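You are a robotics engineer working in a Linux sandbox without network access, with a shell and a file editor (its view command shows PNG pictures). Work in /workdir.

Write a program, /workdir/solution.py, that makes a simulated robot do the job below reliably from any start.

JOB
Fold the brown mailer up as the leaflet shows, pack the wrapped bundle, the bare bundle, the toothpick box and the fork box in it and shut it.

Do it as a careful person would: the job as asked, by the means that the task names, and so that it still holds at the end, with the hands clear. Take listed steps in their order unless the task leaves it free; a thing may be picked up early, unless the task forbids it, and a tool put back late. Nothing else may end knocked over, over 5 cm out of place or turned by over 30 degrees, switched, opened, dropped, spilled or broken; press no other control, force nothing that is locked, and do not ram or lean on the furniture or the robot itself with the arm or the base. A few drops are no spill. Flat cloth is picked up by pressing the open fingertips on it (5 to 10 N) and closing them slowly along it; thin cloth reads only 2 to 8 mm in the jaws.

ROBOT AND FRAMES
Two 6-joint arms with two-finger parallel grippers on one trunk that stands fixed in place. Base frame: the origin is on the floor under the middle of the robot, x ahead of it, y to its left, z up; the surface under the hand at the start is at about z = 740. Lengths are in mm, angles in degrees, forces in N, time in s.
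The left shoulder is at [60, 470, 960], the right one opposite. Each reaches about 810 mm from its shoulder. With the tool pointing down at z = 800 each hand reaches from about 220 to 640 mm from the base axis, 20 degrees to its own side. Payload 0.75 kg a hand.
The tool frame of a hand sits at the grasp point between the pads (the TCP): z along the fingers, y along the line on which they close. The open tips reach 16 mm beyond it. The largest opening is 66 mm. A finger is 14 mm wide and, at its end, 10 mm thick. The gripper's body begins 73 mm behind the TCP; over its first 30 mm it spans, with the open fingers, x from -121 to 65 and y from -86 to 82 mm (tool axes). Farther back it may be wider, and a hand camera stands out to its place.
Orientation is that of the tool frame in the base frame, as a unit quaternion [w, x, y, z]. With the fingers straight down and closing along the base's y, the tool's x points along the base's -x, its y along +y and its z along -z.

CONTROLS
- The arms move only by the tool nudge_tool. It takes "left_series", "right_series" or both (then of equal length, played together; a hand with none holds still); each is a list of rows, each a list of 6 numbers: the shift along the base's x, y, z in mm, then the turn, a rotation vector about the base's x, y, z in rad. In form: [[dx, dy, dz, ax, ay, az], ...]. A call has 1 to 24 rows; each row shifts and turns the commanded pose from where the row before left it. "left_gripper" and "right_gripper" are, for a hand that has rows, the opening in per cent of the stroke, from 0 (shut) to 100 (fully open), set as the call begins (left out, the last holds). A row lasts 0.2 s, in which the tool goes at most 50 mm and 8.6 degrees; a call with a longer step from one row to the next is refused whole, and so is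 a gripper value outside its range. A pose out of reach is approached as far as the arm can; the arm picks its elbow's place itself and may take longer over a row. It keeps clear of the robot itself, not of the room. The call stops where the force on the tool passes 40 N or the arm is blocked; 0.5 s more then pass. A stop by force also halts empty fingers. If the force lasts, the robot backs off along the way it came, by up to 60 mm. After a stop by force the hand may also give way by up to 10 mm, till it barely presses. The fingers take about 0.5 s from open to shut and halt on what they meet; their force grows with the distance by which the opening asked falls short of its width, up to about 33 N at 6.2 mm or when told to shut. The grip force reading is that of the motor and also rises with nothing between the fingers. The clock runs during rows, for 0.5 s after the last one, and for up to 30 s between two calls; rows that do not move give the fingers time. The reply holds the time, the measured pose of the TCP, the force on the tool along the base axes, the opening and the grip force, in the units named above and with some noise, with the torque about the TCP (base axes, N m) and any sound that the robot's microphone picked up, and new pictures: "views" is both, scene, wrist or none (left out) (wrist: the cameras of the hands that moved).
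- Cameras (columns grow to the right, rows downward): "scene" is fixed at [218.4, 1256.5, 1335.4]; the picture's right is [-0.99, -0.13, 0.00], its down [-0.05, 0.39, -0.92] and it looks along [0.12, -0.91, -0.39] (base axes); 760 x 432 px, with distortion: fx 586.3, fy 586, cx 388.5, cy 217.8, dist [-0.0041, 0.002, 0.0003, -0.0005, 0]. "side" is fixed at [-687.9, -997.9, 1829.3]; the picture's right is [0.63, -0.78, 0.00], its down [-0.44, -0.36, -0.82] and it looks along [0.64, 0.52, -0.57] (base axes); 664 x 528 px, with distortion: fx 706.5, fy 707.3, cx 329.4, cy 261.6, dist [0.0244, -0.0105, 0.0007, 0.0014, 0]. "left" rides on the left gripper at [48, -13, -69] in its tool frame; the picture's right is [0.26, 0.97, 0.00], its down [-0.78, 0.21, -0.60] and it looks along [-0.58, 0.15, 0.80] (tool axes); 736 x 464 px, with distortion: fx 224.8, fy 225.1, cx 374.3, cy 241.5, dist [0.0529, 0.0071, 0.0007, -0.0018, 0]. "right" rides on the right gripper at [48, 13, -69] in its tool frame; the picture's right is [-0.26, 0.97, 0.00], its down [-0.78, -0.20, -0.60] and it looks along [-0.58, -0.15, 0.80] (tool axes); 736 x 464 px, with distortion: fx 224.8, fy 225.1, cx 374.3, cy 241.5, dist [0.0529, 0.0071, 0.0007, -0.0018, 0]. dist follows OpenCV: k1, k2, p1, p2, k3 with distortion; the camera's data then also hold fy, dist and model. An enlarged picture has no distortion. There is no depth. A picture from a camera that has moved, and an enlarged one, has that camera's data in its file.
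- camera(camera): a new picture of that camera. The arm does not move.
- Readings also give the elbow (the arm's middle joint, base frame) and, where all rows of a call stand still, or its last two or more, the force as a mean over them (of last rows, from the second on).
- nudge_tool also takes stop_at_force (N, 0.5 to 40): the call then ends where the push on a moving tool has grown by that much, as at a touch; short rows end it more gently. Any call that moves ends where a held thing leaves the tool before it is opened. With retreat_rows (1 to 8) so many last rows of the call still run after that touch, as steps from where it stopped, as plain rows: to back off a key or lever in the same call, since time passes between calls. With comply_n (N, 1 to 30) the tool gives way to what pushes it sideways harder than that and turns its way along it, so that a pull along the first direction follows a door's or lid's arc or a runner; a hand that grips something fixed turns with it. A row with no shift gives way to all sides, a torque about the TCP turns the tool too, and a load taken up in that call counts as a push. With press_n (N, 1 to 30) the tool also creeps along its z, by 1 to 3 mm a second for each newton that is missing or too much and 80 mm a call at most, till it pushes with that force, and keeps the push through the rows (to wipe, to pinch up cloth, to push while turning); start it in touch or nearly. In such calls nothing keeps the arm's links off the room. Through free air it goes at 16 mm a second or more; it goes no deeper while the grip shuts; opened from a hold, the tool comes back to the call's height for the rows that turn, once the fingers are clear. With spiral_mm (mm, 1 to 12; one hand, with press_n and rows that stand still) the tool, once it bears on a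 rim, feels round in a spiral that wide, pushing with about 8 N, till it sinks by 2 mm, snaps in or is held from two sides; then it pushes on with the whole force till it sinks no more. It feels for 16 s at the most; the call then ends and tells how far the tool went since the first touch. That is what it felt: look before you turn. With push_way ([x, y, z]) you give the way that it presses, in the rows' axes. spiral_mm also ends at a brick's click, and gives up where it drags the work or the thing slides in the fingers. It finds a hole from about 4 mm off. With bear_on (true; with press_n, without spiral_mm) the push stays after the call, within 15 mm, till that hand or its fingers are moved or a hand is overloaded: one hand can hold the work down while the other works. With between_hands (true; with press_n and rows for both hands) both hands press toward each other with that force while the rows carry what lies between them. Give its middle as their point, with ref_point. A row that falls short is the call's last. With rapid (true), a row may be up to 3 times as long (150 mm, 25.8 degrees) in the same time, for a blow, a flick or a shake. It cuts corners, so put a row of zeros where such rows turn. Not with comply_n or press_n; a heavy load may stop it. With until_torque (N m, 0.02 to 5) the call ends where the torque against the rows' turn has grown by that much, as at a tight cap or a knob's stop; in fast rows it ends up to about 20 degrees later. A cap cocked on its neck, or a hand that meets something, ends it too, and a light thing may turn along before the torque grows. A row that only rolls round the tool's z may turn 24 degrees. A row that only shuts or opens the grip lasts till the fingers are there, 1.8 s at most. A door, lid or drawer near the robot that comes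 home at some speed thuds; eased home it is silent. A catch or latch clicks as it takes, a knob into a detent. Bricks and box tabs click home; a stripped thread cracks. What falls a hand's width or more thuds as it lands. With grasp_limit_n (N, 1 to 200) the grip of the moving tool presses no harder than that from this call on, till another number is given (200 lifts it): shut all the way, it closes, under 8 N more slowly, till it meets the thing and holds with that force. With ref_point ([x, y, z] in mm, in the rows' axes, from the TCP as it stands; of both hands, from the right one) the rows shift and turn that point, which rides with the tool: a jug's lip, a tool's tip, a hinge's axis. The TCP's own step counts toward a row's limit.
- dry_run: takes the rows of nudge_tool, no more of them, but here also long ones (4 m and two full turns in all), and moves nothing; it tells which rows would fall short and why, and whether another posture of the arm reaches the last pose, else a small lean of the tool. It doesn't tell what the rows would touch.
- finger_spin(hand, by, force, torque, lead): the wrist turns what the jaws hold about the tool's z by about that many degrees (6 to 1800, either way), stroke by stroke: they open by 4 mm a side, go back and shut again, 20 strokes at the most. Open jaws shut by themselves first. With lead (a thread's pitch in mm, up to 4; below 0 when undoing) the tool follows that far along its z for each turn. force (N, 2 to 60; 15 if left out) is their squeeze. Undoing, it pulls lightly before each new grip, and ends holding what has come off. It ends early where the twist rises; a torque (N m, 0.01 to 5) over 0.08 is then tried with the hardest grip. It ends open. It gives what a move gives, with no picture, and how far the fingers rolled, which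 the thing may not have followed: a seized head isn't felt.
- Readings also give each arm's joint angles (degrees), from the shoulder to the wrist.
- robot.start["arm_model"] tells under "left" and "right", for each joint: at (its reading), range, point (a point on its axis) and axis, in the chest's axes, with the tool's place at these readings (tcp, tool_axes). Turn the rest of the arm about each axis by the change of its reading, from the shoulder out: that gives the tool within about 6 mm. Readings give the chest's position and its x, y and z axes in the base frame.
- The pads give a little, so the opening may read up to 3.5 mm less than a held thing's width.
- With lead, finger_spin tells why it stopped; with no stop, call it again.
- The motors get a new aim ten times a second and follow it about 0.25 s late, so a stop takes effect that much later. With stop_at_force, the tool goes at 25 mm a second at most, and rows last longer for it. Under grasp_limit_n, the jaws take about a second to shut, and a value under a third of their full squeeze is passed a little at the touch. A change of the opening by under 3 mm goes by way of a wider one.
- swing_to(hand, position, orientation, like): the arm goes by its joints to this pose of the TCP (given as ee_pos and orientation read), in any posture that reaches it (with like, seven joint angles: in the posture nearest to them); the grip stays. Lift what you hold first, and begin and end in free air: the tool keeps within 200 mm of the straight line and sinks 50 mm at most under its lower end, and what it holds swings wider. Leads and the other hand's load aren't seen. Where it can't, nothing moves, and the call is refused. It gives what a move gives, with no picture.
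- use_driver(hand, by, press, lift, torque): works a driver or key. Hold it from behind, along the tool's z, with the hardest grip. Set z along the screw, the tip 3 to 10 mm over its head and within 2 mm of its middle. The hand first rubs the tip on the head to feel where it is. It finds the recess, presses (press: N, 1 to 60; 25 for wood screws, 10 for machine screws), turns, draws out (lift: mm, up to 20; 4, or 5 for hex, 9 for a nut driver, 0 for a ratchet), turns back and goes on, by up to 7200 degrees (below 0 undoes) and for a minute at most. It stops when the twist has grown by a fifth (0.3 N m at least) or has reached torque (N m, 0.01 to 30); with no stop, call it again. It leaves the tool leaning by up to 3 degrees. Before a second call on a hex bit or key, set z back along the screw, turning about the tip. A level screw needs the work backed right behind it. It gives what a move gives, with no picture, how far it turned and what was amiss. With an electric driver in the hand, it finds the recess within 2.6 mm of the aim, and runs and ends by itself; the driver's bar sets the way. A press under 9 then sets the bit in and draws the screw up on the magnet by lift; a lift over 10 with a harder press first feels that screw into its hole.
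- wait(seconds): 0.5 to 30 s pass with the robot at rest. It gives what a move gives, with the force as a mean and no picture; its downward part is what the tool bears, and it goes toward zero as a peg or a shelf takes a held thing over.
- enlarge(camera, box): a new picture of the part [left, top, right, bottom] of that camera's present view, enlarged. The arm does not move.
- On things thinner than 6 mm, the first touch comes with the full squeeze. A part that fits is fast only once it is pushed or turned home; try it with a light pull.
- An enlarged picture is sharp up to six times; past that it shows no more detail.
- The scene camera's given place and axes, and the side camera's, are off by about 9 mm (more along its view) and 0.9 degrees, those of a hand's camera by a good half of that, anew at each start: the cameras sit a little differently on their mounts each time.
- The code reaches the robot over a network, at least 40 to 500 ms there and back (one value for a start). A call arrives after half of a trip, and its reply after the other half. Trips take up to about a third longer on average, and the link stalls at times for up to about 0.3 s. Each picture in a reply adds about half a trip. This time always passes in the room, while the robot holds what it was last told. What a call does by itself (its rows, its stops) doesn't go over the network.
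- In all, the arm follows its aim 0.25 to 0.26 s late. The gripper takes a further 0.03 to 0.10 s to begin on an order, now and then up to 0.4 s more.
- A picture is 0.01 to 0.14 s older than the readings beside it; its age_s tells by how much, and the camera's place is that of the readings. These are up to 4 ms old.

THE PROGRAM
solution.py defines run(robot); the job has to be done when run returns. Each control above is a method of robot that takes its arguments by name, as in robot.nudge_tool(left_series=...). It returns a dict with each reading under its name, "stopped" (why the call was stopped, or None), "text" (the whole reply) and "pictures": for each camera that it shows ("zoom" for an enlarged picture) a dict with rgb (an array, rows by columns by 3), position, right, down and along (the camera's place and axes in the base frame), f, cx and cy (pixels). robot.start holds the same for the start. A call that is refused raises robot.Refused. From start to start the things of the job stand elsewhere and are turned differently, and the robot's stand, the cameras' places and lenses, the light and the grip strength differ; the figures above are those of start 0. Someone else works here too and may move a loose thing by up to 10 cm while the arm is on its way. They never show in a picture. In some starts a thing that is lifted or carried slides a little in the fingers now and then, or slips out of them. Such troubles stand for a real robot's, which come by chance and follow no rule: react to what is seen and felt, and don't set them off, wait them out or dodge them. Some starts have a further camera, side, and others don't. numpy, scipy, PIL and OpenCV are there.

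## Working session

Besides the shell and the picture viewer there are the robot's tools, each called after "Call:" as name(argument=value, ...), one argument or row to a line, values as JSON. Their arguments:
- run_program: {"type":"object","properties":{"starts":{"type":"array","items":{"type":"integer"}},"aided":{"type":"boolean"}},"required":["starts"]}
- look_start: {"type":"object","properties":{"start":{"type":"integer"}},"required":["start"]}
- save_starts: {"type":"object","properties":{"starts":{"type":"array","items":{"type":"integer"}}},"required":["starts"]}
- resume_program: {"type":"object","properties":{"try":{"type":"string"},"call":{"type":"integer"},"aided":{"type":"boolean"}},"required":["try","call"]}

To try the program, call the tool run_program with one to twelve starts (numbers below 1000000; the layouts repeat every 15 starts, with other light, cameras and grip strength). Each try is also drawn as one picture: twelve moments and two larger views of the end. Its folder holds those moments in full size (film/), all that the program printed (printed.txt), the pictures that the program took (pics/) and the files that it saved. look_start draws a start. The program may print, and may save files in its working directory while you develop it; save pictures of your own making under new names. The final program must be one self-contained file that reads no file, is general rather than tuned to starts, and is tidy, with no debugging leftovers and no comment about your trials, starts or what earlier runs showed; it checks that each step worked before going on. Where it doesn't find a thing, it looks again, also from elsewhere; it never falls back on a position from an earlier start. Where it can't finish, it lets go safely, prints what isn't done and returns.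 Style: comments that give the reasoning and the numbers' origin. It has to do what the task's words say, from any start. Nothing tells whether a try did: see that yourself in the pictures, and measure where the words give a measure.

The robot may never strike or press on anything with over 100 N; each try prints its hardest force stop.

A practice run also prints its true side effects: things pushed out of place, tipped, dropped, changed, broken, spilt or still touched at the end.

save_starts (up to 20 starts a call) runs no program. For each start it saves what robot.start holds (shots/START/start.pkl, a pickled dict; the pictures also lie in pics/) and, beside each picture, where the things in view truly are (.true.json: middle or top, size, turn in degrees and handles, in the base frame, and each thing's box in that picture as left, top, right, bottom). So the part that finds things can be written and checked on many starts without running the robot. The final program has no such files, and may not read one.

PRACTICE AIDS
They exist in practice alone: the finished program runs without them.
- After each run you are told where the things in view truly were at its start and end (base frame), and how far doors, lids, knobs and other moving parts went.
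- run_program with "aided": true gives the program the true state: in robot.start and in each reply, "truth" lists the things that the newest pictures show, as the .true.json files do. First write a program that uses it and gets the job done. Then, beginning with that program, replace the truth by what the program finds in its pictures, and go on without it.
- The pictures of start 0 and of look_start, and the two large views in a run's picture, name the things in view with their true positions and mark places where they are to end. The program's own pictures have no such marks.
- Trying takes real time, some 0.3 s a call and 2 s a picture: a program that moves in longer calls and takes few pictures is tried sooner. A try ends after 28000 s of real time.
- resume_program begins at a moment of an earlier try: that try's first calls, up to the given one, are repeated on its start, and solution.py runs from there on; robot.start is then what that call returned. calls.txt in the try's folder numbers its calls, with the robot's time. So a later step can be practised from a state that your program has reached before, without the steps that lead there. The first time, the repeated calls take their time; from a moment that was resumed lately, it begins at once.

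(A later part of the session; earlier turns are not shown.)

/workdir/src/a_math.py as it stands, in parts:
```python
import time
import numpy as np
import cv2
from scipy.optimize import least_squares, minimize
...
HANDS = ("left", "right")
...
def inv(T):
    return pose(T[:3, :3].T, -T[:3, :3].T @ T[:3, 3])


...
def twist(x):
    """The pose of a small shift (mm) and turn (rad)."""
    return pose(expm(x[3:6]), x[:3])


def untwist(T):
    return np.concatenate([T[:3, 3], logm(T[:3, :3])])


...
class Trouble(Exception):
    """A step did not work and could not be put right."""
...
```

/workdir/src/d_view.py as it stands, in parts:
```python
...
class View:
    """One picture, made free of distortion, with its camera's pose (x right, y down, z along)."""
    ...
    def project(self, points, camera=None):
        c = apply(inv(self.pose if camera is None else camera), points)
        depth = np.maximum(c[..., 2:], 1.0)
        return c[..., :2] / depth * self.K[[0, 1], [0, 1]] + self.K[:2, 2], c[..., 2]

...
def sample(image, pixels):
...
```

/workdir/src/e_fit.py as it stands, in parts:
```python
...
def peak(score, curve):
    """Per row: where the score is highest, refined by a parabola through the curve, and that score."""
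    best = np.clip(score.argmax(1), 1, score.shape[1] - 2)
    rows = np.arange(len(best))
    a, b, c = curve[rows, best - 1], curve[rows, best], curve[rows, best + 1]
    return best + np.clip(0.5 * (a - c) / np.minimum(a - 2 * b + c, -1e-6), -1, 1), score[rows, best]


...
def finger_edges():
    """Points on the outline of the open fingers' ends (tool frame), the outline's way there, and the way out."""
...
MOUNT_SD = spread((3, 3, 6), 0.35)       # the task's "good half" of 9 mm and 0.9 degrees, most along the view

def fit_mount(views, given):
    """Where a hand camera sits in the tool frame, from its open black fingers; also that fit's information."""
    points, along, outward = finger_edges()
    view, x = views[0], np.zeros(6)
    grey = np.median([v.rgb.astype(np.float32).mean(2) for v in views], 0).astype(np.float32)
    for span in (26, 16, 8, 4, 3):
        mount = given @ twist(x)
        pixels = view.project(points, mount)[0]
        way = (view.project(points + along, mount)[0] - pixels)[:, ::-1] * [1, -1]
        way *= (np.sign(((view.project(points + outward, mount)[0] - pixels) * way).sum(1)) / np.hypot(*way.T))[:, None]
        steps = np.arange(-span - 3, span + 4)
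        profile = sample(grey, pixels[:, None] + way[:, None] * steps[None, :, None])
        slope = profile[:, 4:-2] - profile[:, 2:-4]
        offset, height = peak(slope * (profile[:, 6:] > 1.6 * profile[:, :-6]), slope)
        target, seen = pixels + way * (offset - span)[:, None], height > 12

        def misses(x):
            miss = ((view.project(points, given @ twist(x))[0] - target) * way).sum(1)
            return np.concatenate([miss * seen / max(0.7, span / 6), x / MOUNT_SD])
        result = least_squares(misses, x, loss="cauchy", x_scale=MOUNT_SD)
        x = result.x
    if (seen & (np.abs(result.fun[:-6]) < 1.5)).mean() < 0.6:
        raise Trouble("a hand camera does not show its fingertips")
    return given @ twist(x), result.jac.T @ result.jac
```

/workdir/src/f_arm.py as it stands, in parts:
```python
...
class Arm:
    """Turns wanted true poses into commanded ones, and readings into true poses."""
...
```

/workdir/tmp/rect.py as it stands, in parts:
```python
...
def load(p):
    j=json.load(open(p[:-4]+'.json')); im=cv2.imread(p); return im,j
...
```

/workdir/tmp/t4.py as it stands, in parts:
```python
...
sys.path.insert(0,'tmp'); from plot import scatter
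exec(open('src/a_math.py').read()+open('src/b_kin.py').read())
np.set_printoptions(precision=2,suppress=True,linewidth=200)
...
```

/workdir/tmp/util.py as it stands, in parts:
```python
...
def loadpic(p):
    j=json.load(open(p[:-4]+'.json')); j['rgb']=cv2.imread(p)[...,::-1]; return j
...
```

```bash
cd /workdir; grep -E 'HALT|STEP|again|END' runs/080_start301/log.txt | cut -c1-150 | tr '\n' ';'; echo; for d in runs/07[78]* runs/080*; do grep -q 'STEP right wing' $d/log.txt && { echo -n "$d "; awk '/wing 1[0-9][0-9]/{match($0,/[LR]wing=[0-9]+/); printf "%s@%d %s ", $1,$3,substr($0,RSTART+6,RLENGTH-6); n=0; w=substr($1,1,1)=="l"?"Lwing":"Rwing"} /^LOOK/{n++; if(w&&n==2){match($0,w"=[0-9]+/[0-9]+"); printf "-> %s; ", substr($0,RSTART+6,RLENGTH-6); w=""}}' $d/log.txt; echo; }; done; grep -h -E '^(hem|locked)' runs/080*/log.txt | cut -c1-90 | head -24; grep -h -E 'gripped|in jaws' runs/080_start30[16]/log.txt | cut -c1-80; ls runs/080_start309/pics | head -30
```

```text
STEP line up the mailer t=27;STEP fold the front and back walls t=46;STEP fold the left ears t=304;STEP fold the right ears t=389;STEP lock the right side t=472;STEP lock the left side t=660;STEP wrapped bundle t=834;STEP bare bundle t=877;STEP toothpick box t=918;STEP fork box t=959;STEP line up the mailer t=1001;STEP right wing t=1020;STEP left wing t=1108;STEP left wing t=1201;STEP shut the lid t=1289;STEP shut the lid t=1457;END true [33 -2 13] yaw -178 tilt 0 true [-3 -4 13] yaw 1 tilt 0 true [15 59 33] yaw -89 tilt 0 true [ 17 -43  33] yaw 92 tilt 0 real 2195;
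runs/077_start201 right@130 127 -> 77/76; left@130 146 -> 89/87; right@149 148 -> 89/88; 
runs/077_start207 right@130 141 -> 83/84; left@130 144 -> 86/86; 
runs/078_start300 right@130 140 -> 84/83; left@130 139 -> 83/83; 
runs/078_start302 right@130 147 -> 86/88; left@130 131 -> 78/78; left@146 142 -> 85/85; 
runs/078_start303 right@130 140 -> 81/83; left@130 138 -> 81/82; right@141 144 -> 84/86; left@141 154 -> 92/92; 
runs/080_start301 right@130 139 -> 83/83; left@130 133 -> 81/79; left@142 149 -> 90/89; 
runs/080_start306 right@130 142 -> 86/85; left@130 134 -> 82/80; 
locked Rtop=79
hem [-15.0 -131.1 59.5] Rtop=81 Rinner=98
locked Ltop=84 Linner=96
hem [-14.2 131.7 59.0] Ltop=89 Linner=91 | 371,33,741/5/0
locked 
hem [-15.8 -131.3 59.9] Rtop=86 Rinner=93 | 366,47,741/5/0
locked Ltop=86
hem [-12.1 132.0 60.1] Ltop=90 Linner=90
locked Rtop=80 | 372,32,741/6/0
hem [-13.9 -132.5 58.9] Rtop=82 Rinner=97
locked Ltop=86 Linner=94
hem [-12.6 130.1 59.5] Ltop=90 Linner=90
locked front=83 Rfront_ear=89 Router=90 back=83 Rtop=79 Rinner=100 Rback_ear=89 | 369,0,74
hem [-12.4 -133.0 59.2] Rtop=83 Rinner=96 | 369,-1,741/5/0
locked Ltop=86 Linner=94
hem [-16.1 131.7 57.3] Ltop=89 Linner=91 | 368,-2,741/4/0
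locked Rtop=80
hem [-13.3 -131.8 59.1] Rtop=85 Rinner=94
locked Ltop=85 Linner=94 | 366,16,741/4/0
hem [-13.0 130.6 59.8] Ltop=89 Linner=90
locked Router=90 front=83 Rtop=79 Rinner=100 Rback_ear=89 back=83
hem [-13.1 -131.2 59.9] Rtop=86 Rinner=95
locked Ltop=84 Linner=96
hem [-14.9 129.9 58.6] Ltop=89 Linner=91 | 363,22,741/4/0
 gripped [1.0 -0.1 7.4] 25.00 off [-3  0  0] -1 t0
 in jaws 0.88 [1.4 0.1 10.3] -0.45 off [ 1  1 -2] -1 t12
 gripped [-2.4 1.3 9.2] 23.80 off [-1  0  0] -0 t0
 in jaws 0.83 [-6.4 -0.4 14.5] -2.92 off [ 1  4 -6] 1 t11
 gripped [-0.5 0.8 6.8] 38.20 off [-1  2  0] 0 t1
 in jaws 0.95 [-2.1 0.4 9.6] 2.60 off [ 1 -2 -2] -0 t11
 gripped [0.0 0.1 8.9] 38.10 off [-1 -1  0] -0 t0
 in jaws 0.97 [0.0 -0.3 10.1] 0.53 off [ 0  0 -2] -0 t12
 gripped [-0.5 -3.1 7.2] 25.30 off [2 1 0] -0 t0
 in jaws 0.88 [1.1 0.0 17.4] -0.38 off [ 5  3 -4] 0 t12
 gripped [-1.2 1.3 6.2] 24.00 off [2 3 0] 1 t0
 in jaws 0.73 [-5.4 -1.4 11.9] -3.25 off [ 4  5 -3] 1 t12
 gripped [1.5 1.6 9.0] 38.40 off [0 5 0] 1 t0
 in jaws 0.89 [2.0 0.2 17.3] -2.49 off [ 4  1 -3] -0 t13
 gripped [0.7 0.6 7.6] 38.30 off [5 0 0] -0 t0
 in jaws 0.97 [1.2 -0.2 9.8] 0.58 off [3 2 0] -0 t13
000_left.json
000_left.png
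000_right.json
000_right.png
000_scene.json
000_scene.png
000_side.json
000_side.png
002_left.json
002_left.png
003_right.json
003_right.png
006_left.json
006_left.png
007_right.json
007_right.png
010_left.json
010_left.png
011_right.json
011_right.png
013_left.json
013_left.png
014_right.json
014_right.png
017_left.json
017_left.png
018_right.json
018_right.png
020_left.json
020_left.png
```

```bash
cd /workdir; cat tmp/util.py | head -30; cat > tmp/t_mount.py <<'E'
exec(open('/workdir/tmp/util.py').read())
def pic(f):
    d=json.load(open(f[:-4]+'.json')); d['rgb']=cv2.imread(f)[...,::-1]; return d
print(json.load(open('/workdir/runs/080_start309/pics/002_left.json')))
out=[]
for hand in HANDS:
    V=[View(pic(f)) for f in sorted(glob.glob('/workdir/runs/080_start309/pics/*_%s.png'%hand))]
    grey=np.median([v.rgb.astype(np.float32).mean(2) for v in V[1:]],0); out.append(np.hstack([V[2].rgb[...,::-1],np.dstack([np.clip(grey*1.5,0,255)]*3)]))
cv2.imwrite('/workdir/tmp/p.png',np.vstack(out).astype(np.uint8))
E
python3 tmp/t_mount.py
```

```text
import json, glob, pickle, sys
sys.path.insert(0,'/workdir/tmp')
for _f in sorted(glob.glob('/workdir/src/[a-y]_*.py')): exec(compile(open(_f).read(),_f,'exec'))
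np.set_printoptions(precision=2,suppress=True,linewidth=200)
def loadpic(p):
    j=json.load(open(p[:-4]+'.json')); j['rgb']=cv2.imread(p)[...,::-1]; return j
def true_frame(things):
    T={t['name']:t for t in things}
    c=np.array(T['brown mailer']['centre'][:2]); yaw=np.radians(T['brown mailer']['yaw']+90)
    F={'left inner wall':(0,201),'right inner wall':(0,-201),'left outer wall':(0,137.2),'right outer wall':(0,-137.2),'left wall top':(0,194.4),'right wall top':(0,-194.4),'front wall':(-55.5,0),'back wall':(55.5,0),'left front ear':(-84.7,133.8),'right front ear':(-84.7,-133.8),'left back ear':(84.7,133.8),'right back ear':(84.7,-133.8)}
    A=[(0,0)];B=[c]
    for n,p in F.items():
        if 'brown mailer '+n in T: A.append(p);B.append(T['brown mailer '+n]['pivot'][:2])
    A=np.array(A,float);B=np.array(B,float); a=A-A.mean(0); b=B-B.mean(0)
    yaw=np.arctan2((a[:,0]*b[:,1]-a[:,1]*b[:,0]).sum(),(a*b).sum()); R=rot(EZ,np.degrees(yaw))
    return pose(R,np.append(B.mean(0)-R[:2,:2]@A.mean(0),740))
def draw(view,frame,angles,im=None,col=(0,255,0),scale=1):
    if im is None: im=cv2.resize(np.ascontiguousarray(view.rgb[...,::-1]),None,fx=scale,fy=scale,interpolation=cv2.INTER_CUBIC)
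    P=panel_poses(frame,angles)
    for n in NAMES:
        c=np.array(PANELS[n][3],float); pts=np.concatenate([np.linspace(a,b,12) for a,b in zip(c,np.roll(c,-1,0))])
        W=apply(P[n],np.c_[pts,np.zeros(len(pts))]); uv,d=view.project(W)
        k,t=cast(P,view.pose[:3,3],W-view.pose[:3,3]); vis=(t>0.985)&(d>5)
        uv=(uv+0.5)*scale-0.5
        for i in range(len(uv)-1):
            if vis[i] and vis[i+1] and np.abs(uv[i:i+2]).max()<5000: cv2.line(im,tuple(np.round(uv[i]*8).astype(int)),tuple(np.round(uv[i+1]*8).astype(int)),col,1,cv2.LINE_AA,3)
    return im
def tile(ims,cols,path,w=None):
    w=w or ims[0].shape[1]; h=int(ims[0].shape[0]*w/ims[0].shape[1])
    def fit(m):
{'position': [326.9, 201.3, 1013.1], 'right': [0.3709, 0.9286, 0.0069], 'down': [0.746, -0.3024, 0.5933], 'along': [0.5531, -0.2149, -0.8049], 'f': 224.8, 'cx': 374.3, 'cy': 241.5, 'fy': 225.1, 'dist': [0.0529, 0.0071, 0.0007, -0.0018, 0], 'model': 'radial', 'age_s': 0.031}
```

View /workdir/tmp/p.png

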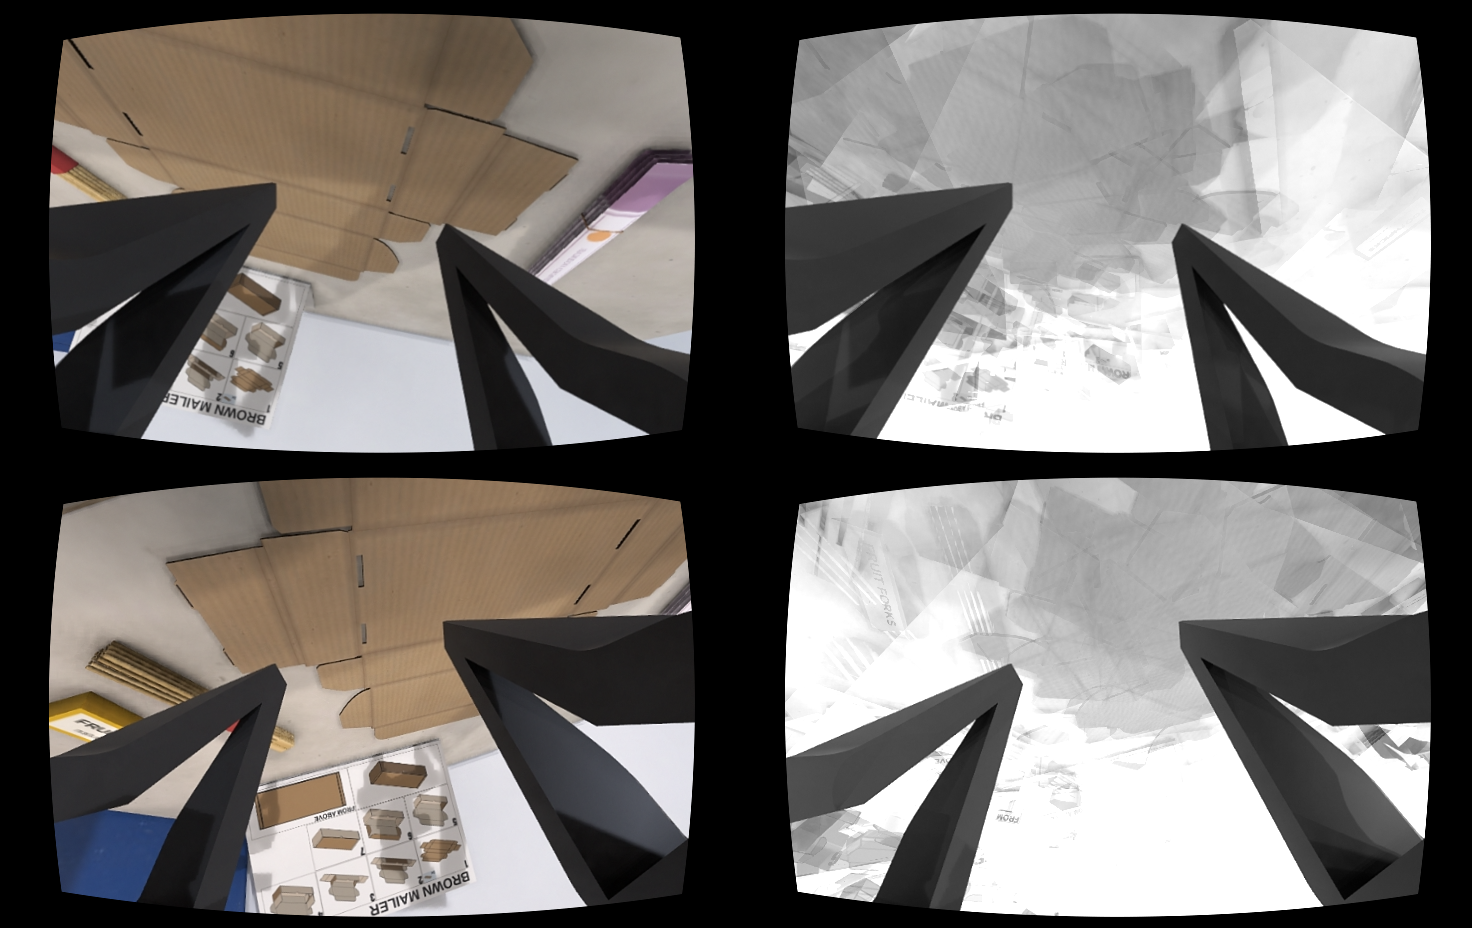

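```bash
cd /workdir; python3 - <<'E'
s=open('src/e_fit.py').read()
a=s.index('def fit_mount(')
s=s[:a]+'''def fit_mount(views, given):
    """Where a hand camera sits in the tool frame, from its open black fingers; also that fit's information."""
    points, along, outward = finger_edges()
    view = views[0]
    grey = np.median([v.rgb.astype(np.float32).mean(2) for v in views], 0).astype(np.float32)

    def fit(x):
        for span in (26, 16, 8, 4, 3):
            mount = given @ twist(x)
            pixels = view.project(points, mount)[0]
            way = (view.project(points + along, mount)[0] - pixels)[:, ::-1] * [1, -1]
            way *= (np.sign(((view.project(points + outward, mount)[0] - pixels) * way).sum(1)) / np.hypot(*way.T))[:, None]
            offsets = np.arange(-span - 3, span + 4)
            profile = sample(grey, pixels[:, None] + way[:, None] * offsets[None, :, None])
            slope = profile[:, 4:-2] - profile[:, 2:-4]
            offset, height = peak(slope * (profile[:, 6:] > 1.6 * profile[:, :-6]), slope)
            target, seen = pixels + way * (offset - span)[:, None], height > 12

            def misses(x):
                miss = ((view.project(points, given @ twist(x))[0] - target) * way).sum(1)
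                return np.concatenate([miss * seen / max(0.7, span / 6), x / MOUNT_SD])
            result = least_squares(misses, x, loss="cauchy", x_scale=MOUNT_SD)
            x = result.x
        return (seen & (np.abs(result.fun[:-6]) < 1.5)).mean(), given @ twist(x), result.jac.T @ result.jac
    firsts = [np.zeros(6)] + [sign * 2 * row for row in np.diag(MOUNT_SD)[:3] for sign in (1, -1)]
    share, mount, information = max(map(fit, firsts), key=lambda found: found[0])
    LOG("mount", share, untwist(inv(given) @ mount) * ([1] * 3 + [57] * 3))
    if share < 0.6:
        raise Trouble("a hand camera does not show its fingertips")
    return mount, information
'''
open('src/e_fit.py','w').write(s)
E
cat > tmp/t_mount.py <<'E'
exec(open('/workdir/tmp/util.py').read())
def LOG(*a): print(*[np.round(x,2) if not isinstance(x,str) else x for x in a],end=' | ')
st=pickle.load(open('/workdir/shots/0/start.pkl','rb')); G={h:Arm(st,h).given_mount for h in HANDS}
for d in sorted(glob.glob('/workdir/runs/080*')):
  print(d[-3:],end=' ')
  for hand in HANDS:
    V=[View(loadpic(f)) for f in sorted(glob.glob(d+'/pics/*_%s.png'%hand))[1:7]]
    t=time.time()
    try: fit_mount(V,G[hand])
    except Trouble: print('FAIL',end='')
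  print('%.1f'%(time.time()-t))
E
python3 tmp/t_mount.py
```

```text
301 mount 1.0 [ 3.01  5.51 -9.27 -0.41  0.5  -0.23] | mount 1.0 [-2.55 -4.18  1.2   0.23 -0.12  0.21] | 0.2
304 mount 1.0 [ 2.6  -0.29  5.77  0.12 -0.05  0.34] | mount 1.0 [ 0.2  -6.29 -3.94 -0.02  0.08  0.32] | 0.2
305 mount 1.0 [-0.07 -7.43  2.72 -0.11 -0.08 -0.68] | mount 1.0 [ 2.93  0.17  9.03 -0.19 -0.06  0.09] | 0.2
306 mount 1.0 [ 1.59  4.44  4.25 -0.32  0.13 -0.04] | mount 1.0 [ 2.12 -4.88  1.65  0.04  0.06  0.21] | 0.2
307 mount 1.0 [ 6.37 -1.27 -3.74  0.14  0.25  0.08] | mount 1.0 [ 4.95  6.14  1.68 -0.28  0.04  0.51] | 0.3
308 mount 1.0 [ 1.01  2.47  2.88 -0.01 -0.01 -0.76] | mount 1.0 [ 2.01  2.67 -2.07  0.53 -0.07  0.36] | 0.2
309 mount 1.0 [ 5.06 -4.77  7.4   0.09  0.17  0.26] | mount 1.0 [ 4.89  5.37  8.55  0.07  0.32 -0.33] | 0.3
310 mount 1.0 [-3.87  2.64  3.38  0.24 -0.02  0.12] | mount 1.0 [-1.18  0.75 -2.77 -0.3   0.02  0.23] | 0.2
311 mount 1.0 [-5.54 -4.87  6.08  0.05 -0.27  0.26] | mount 1.0 [-3.21 -1.56  9.39  0.31 -0.67  0.26] | 0.3
312 mount 1.0 [ 4.11 -5.07  4.28  0.29  0.18  0.1 ] | mount 1.0 [-2.08  1.71  3.98 -0.36 -0.11  0.41] | 0.2
313 mount 1.0 [  0.35   1.19 -11.86  -0.04   0.09  -0.58] | mount 1.0 [-2.01 -0.4  -0.81 -0.28 -0.03 -0.21] | 0.2
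314 mount 1.0 [-0.58  3.67  2.67 -0.03  0.05  0.28] | mount 1.0 [ 0.08  0.88  1.72 -0.18 -0.17  0.46] | 0.3
```

```bash
cd /workdir; python3 - <<'E'
s=open('src/e_fit.py').read()
s=s.replace('''    firsts = [np.zeros(6)] + [sign * 2 * row for row in np.diag(MOUNT_SD)[:3] for sign in (1, -1)]
''','''    firsts = [MOUNT_SD * (*shift, 0, 0, 0) for shift in product((0, -2, 2), repeat=3)]
''')
open('src/e_fit.py','w').write(s)
s=open('src/a_math.py').read()
s=s.replace('import time\n','import time\nfrom itertools import product\n')
open('src/a_math.py','w').write(s)
E
ls runs/080_start314/pics/*_left.png | tail -4; python3 - <<'E'
import cv2,glob,numpy as np
f=sorted(glob.glob('/workdir/runs/080_start314/pics/*_left.png'))[-2:]
cv2.imwrite('/workdir/tmp/p.png',np.hstack([cv2.imread(x) for x in f]))
E
```

```text
runs/080_start314/pics/320_left.png
runs/080_start314/pics/325_left.png
runs/080_start314/pics/327_left.png
runs/080_start314/pics/329_left.png
```

View /workdir/tmp/p.png

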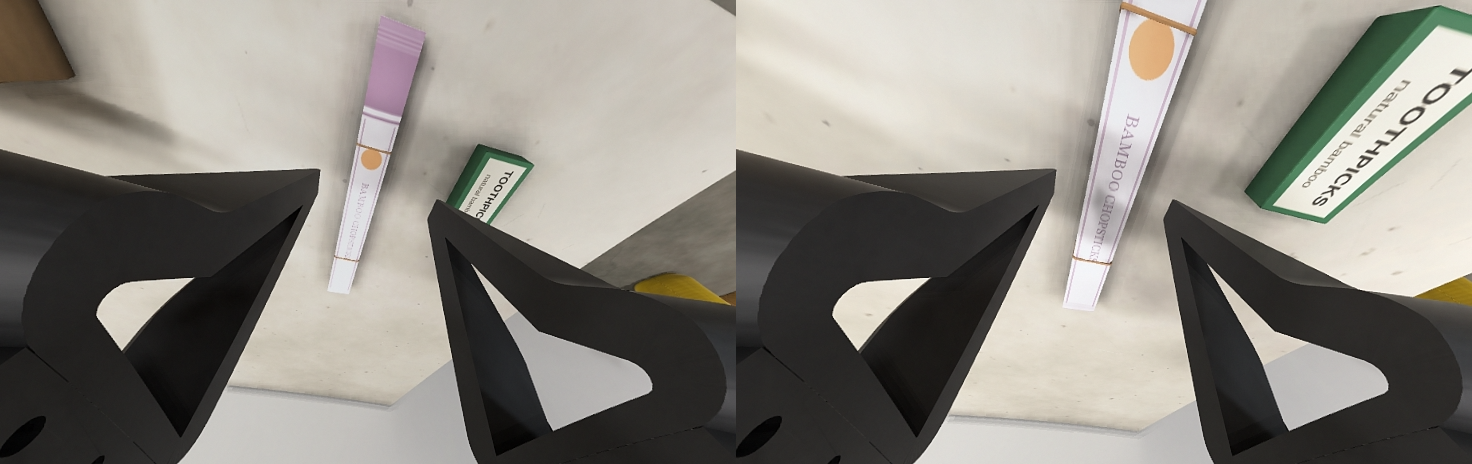

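```bash
cd /workdir && ls src exp tmp && wc -l src/*.py && cat build.sh
```

```text
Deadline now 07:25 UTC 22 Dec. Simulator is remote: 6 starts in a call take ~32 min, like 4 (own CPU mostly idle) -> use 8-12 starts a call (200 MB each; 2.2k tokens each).
Run 078: 300, 302, 303 done; 301, 308 blank pushed 75 mm in the front lift; 305 box dragged while packing.
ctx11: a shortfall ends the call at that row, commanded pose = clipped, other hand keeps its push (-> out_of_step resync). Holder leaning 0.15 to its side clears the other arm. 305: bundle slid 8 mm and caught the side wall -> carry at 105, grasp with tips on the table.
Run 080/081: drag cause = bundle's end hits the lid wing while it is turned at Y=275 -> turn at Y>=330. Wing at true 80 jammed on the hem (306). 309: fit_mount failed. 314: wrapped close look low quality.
exp:
e01.py
e02.py
e03.py
e04.py
e05.py
e06.py
e07.py
e08.py
e09.py
e10.py
e100.py
e101.py
e102.py
e11.py
e12.py
e13.py
e14.py
e15.py
e16.py
e17.py
e18.py
e19.py
e20.py
e21.py
e22.py
e23.py
e24.py
e25.py
e26.py
e27.py
e28.py
e29.py
e30.py
e31.py
e32.py
e_carry.py
e_dry.py
full.py

src:
a_math.py
b_kin.py
c_mailer.py
d_view.py
e_fit.py
e_shape.py
e_things.py
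f_arm.py
g_calib.py
h_job.py
i_walls.py
j_sides.py
k_pack.py
l_lid.py
m_main.py
x_geom.py
y_debug.py

tmp:
cams.pkl
chk.py
d10.txt
d6.txt
dry.py
fake.py
geo.py
geom.py
items.py
kp.py
m_scene.png
mont.py
p.png
plot.py
rect.png
rect.py
show.sh
snaps.py
stat.py
t1.py
t10.py
t11.py
t12.py
t13.py
t14.py
t15.py
t16.py
t17.py
t18.py
t19.py
t2.py
t20.py
t21.py
t22.py
t23.py
t3.py
t30.py
t31.py
t32.py
t4.py
t5.py
t6.py
t7.py
t8.py
t9.py
t_carry.py
t_clear.py
t_col.py
t_look.py
t_mount.py
t_reach.py
t_things.py
top.txt
util.py
v_shot.py
   105 src/a_math.py
    80 src/b_kin.py
    99 src/c_mailer.py
    63 src/d_view.py
   204 src/e_fit.py
   103 src/e_shape.py
   127 src/e_things.py
   163 src/f_arm.py
    45 src/g_calib.py
   190 src/h_job.py
   164 src/i_walls.py
   121 src/j_sides.py
   120 src/k_pack.py
   150 src/l_lid.py
    32 src/m_main.py
    58 src/x_geom.py
   119 src/y_debug.py
  1943 total
#!/bin/sh
# usage: build.sh exp/eNN.py
cd /workdir; cat src/[a-y]_*.py "$@" > solution.py; python3 -m py_compile solution.py
```

```bash
cd /workdir && cat src/k_pack.py
```

```text
# ---------------------------------------------------------------------------
# Packing
# ---------------------------------------------------------------------------
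# For each thing: where its middle ends (X, Y), the level it lies on, and how far the hand leans back to keep
# its rail off the upright lid. The bundles lie side by side and the boxes across them, clear of tuck and wings.
PLACES = ((33, 0, CARD, 30), (-2, 0, CARD, 13), (15, 58, CARD + 20, 22), (15, -45, CARD + 20, 22))
# A carried thing's middle (X, Z): 45 mm over the walls, as it may slide and tilt in the jaws.
CARRY_X, CARRY_Z = -15.0, 105.0


class Packer(Sides):
    def seek(self, thing):
        """Looks down on the table, first on the thing's own side and then from other places."""
        for x, y in ((390, 370), (310, 300), (470, 440), (330, 520)):
            for hand in (thing.hand, other(thing.hand)):
                self.move({hand: hand_pose((x, SIDE[hand] * y, TABLE + 235), -EZ, -EX)}, speed=170, grip={hand: OPEN}, free=[hand])
                T, quality = find_thing(thing, self.hand_view(hand), TABLE)
                LOG("seek", thing.name, hand, quality, THING_ERR(self, thing, T))
                if quality > 0.45:
                    return T
        raise Trouble(f"the {thing.name} is nowhere to be seen")

    def grasp(self, thing, T):
        """The hand across the thing's middle, its camera toward the robot. Far out it leans back to reach."""
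        way = T[:3, 0] * np.sign(T[0, 0])
        lean = np.radians(np.interp(T[0, 3], (400, 600), (0, 18)))
        return hand_pose(T[:3, 3] - (7 - PAD_X * np.sin(lean)) * EZ, np.tan(lean) * way - EZ, -way), way

    def pick(self, hand, thing, T):
        """Comes down on the thing in two steps, with a look at each. Returns its pose in the tool frame."""
        step = 0
        for _ in range(6):
            G, way = self.grasp(thing, T)
            back, up = ((min(60, T[0, 3] - 290), 105), (0, 38))[step]
            self.move({hand: pose(p=up * EZ - back * way) @ G}, grip={hand: thing.size[1] + 22}, free=[hand], pause=1)
            seen, quality = find_thing(thing, self.hand_view(hand), TABLE, T)
            LOG(" look", step, quality, THING_ERR(self, thing, seen))
            if quality < 0.55:
                return None
            moved, T = np.linalg.norm(seen[:3, 3] - T[:3, 3]), seen
            step = step + 1 if moved < (30, 8)[step] else 0
            if step == 2:
                break
        else:
            return None
        G = self.grasp(thing, T)[0]
        self.move({hand: [pose(p=22 * EZ) @ G, G, (G, -5 * EZ), (G, -1.5 * EZ)]}, speed=50)
        self.set_grip(hand, 0)
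        held = inv(self.arms[hand].pose) @ T
        LOG(" gripped", held[:3, 3], self.arms[hand].opening, THING_ERR(self, thing, T))
        if abs(self.arms[hand].opening - thing.size[1] + 1.5) > 3.5:
            self.set_grip(hand, thing.size[1] + 22)
            return None
        return held

    def in_jaws(self, hand, thing, held):
        """The thing's pose in the tool frame, measured anew: it may have slid."""
        view, tool = self.hand_view(hand), self.arms[hand].pose
        match = Match(thing, [view], [tool @ held], 18)
        T = match.refine(tool @ held, IN_JAWS)
        LOG(" in jaws", match.quality(T, False), (inv(tool) @ T)[:3, 3], np.degrees(untwist(inv(tool @ held) @ T)[4]), THING_ERR(self, thing, T))
        return inv(tool) @ T if match.quality(T, False) > 0.55 else held

    def carrying(self, hand, held, x, y, z, lean):
        """The hand's pose that puts the thing along the mailer's Y with its middle there, camera outward."""
        level = pose(self.at(hand, (0, 0, 0), (np.tan(np.radians(lean)), 0, -1), EY)[:3, :3], apply(self.frame, (x, y, z)))
        return level @ pose(np.diag(np.sign(np.diag(held)[:3]))) @ inv(held)

    def put(self, hand, thing, held, place):
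        x, y, level, lean = place
        s, c = np.sin(np.radians(lean)), np.cos(np.radians(lean))
        width, height = thing.size[1:] / 2
        up = pose(p=(CARRY_Z - height) * EZ) @ self.arms[hand].goal
        self.move({hand: up}, speed=80)
        outward = max(0, 275 - abs(apply(inv(self.frame), tip_of(up))[1])) * SIDE[hand] * self.frame[:3, 1]
        self.move({hand: [pose(p=outward) @ up, self.carrying(hand, held, CARRY_X - 10, SIDE[hand] * 275, CARRY_Z, 12),
                          self.carrying(hand, held, CARRY_X, y, CARRY_Z, 12), self.carrying(hand, held, CARRY_X, y, 85, 12)]}, speed=130, free=[hand])
        held = self.in_jaws(hand, thing, held)
        # The thing comes down on its near edge and tips flat from there when the jaws open.
        depth = max(width * s + height * c + 2, (width + PAD_Y + 3) * s + (TIP[2] - held[2, 3]) * c + 1)
        low = (x - width + width * c - height * s, y, level + depth)
        self.move({hand: [self.carrying(hand, held, CARRY_X, y, 80, 12),
                          self.carrying(hand, held, low[0] - 6, y, low[2] + 8, lean - 3), self.carrying(hand, held, *low, lean)]}, speed=60)
        self.set_grip(hand, thing.size[1] + 6)
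        self.move({hand: self.back_off(hand, 25)}, speed=40)

    def lies_inside(self, hand, thing, place):
        """Looks into the mailer, then at the mailer itself, and tells whether the thing lies in it."""
        x, y, level, _ = place
        self.move({hand: self.at(hand, (-30, 45 + SIDE[hand] * y, 115), (0.2, 0, -1), EY)}, grip={hand: thing.size[1] + 6})
        view = self.hand_view(hand)
        T, quality = max((find_thing(thing, view, TABLE + level, self.frame @ pose(rot(EZ, yaw), (x, y, level + thing.size[2] / 2)))
                          for yaw in (90, -90)), key=lambda found: found[1])
        self.inspect()
        LOG(" placed", quality, None if T is None else (inv(self.frame) @ T)[:3, 3], THING_ERR(self, thing, T))
        return quality > 0.4 and (np.abs(thing.corners(inv(self.frame) @ T)[:, :2]) < (HALF_DEPTH + 5, HALF_LENGTH)).all()

    def pack(self, thing, place):
        for attempt in range(5):
            LOG("STEP", thing.name, "t=%.0f" % self.reply["time_s"])
            self.park(*HANDS)
            T = self.seek(thing)
            hand = "left" if T[1, 3] > self.frame[1, 3] else "right"
            try:
                held = self.pick(hand, thing, T)
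                if held is None:
                    self.move({hand: pose(p=60 * EZ) @ self.arms[hand].goal})
                    continue
                self.put(hand, thing, held, place)
            except Halt as halt:
                LOG("HALT", halt, apply(inv(self.frame), tip_of(self.arms[hand].pose)), THING_ERR(self, thing, None))
                SAVE(self, "packhalt")
                self.withdraw()
                self.inspect()
                self.travel({hand: self.at(hand, (-30, 200, 130), (0.2, 0, -1), EY)})
            if self.lies_inside(hand, thing, place):
                return
        raise Trouble(f"the {thing.name} is not packed")
```

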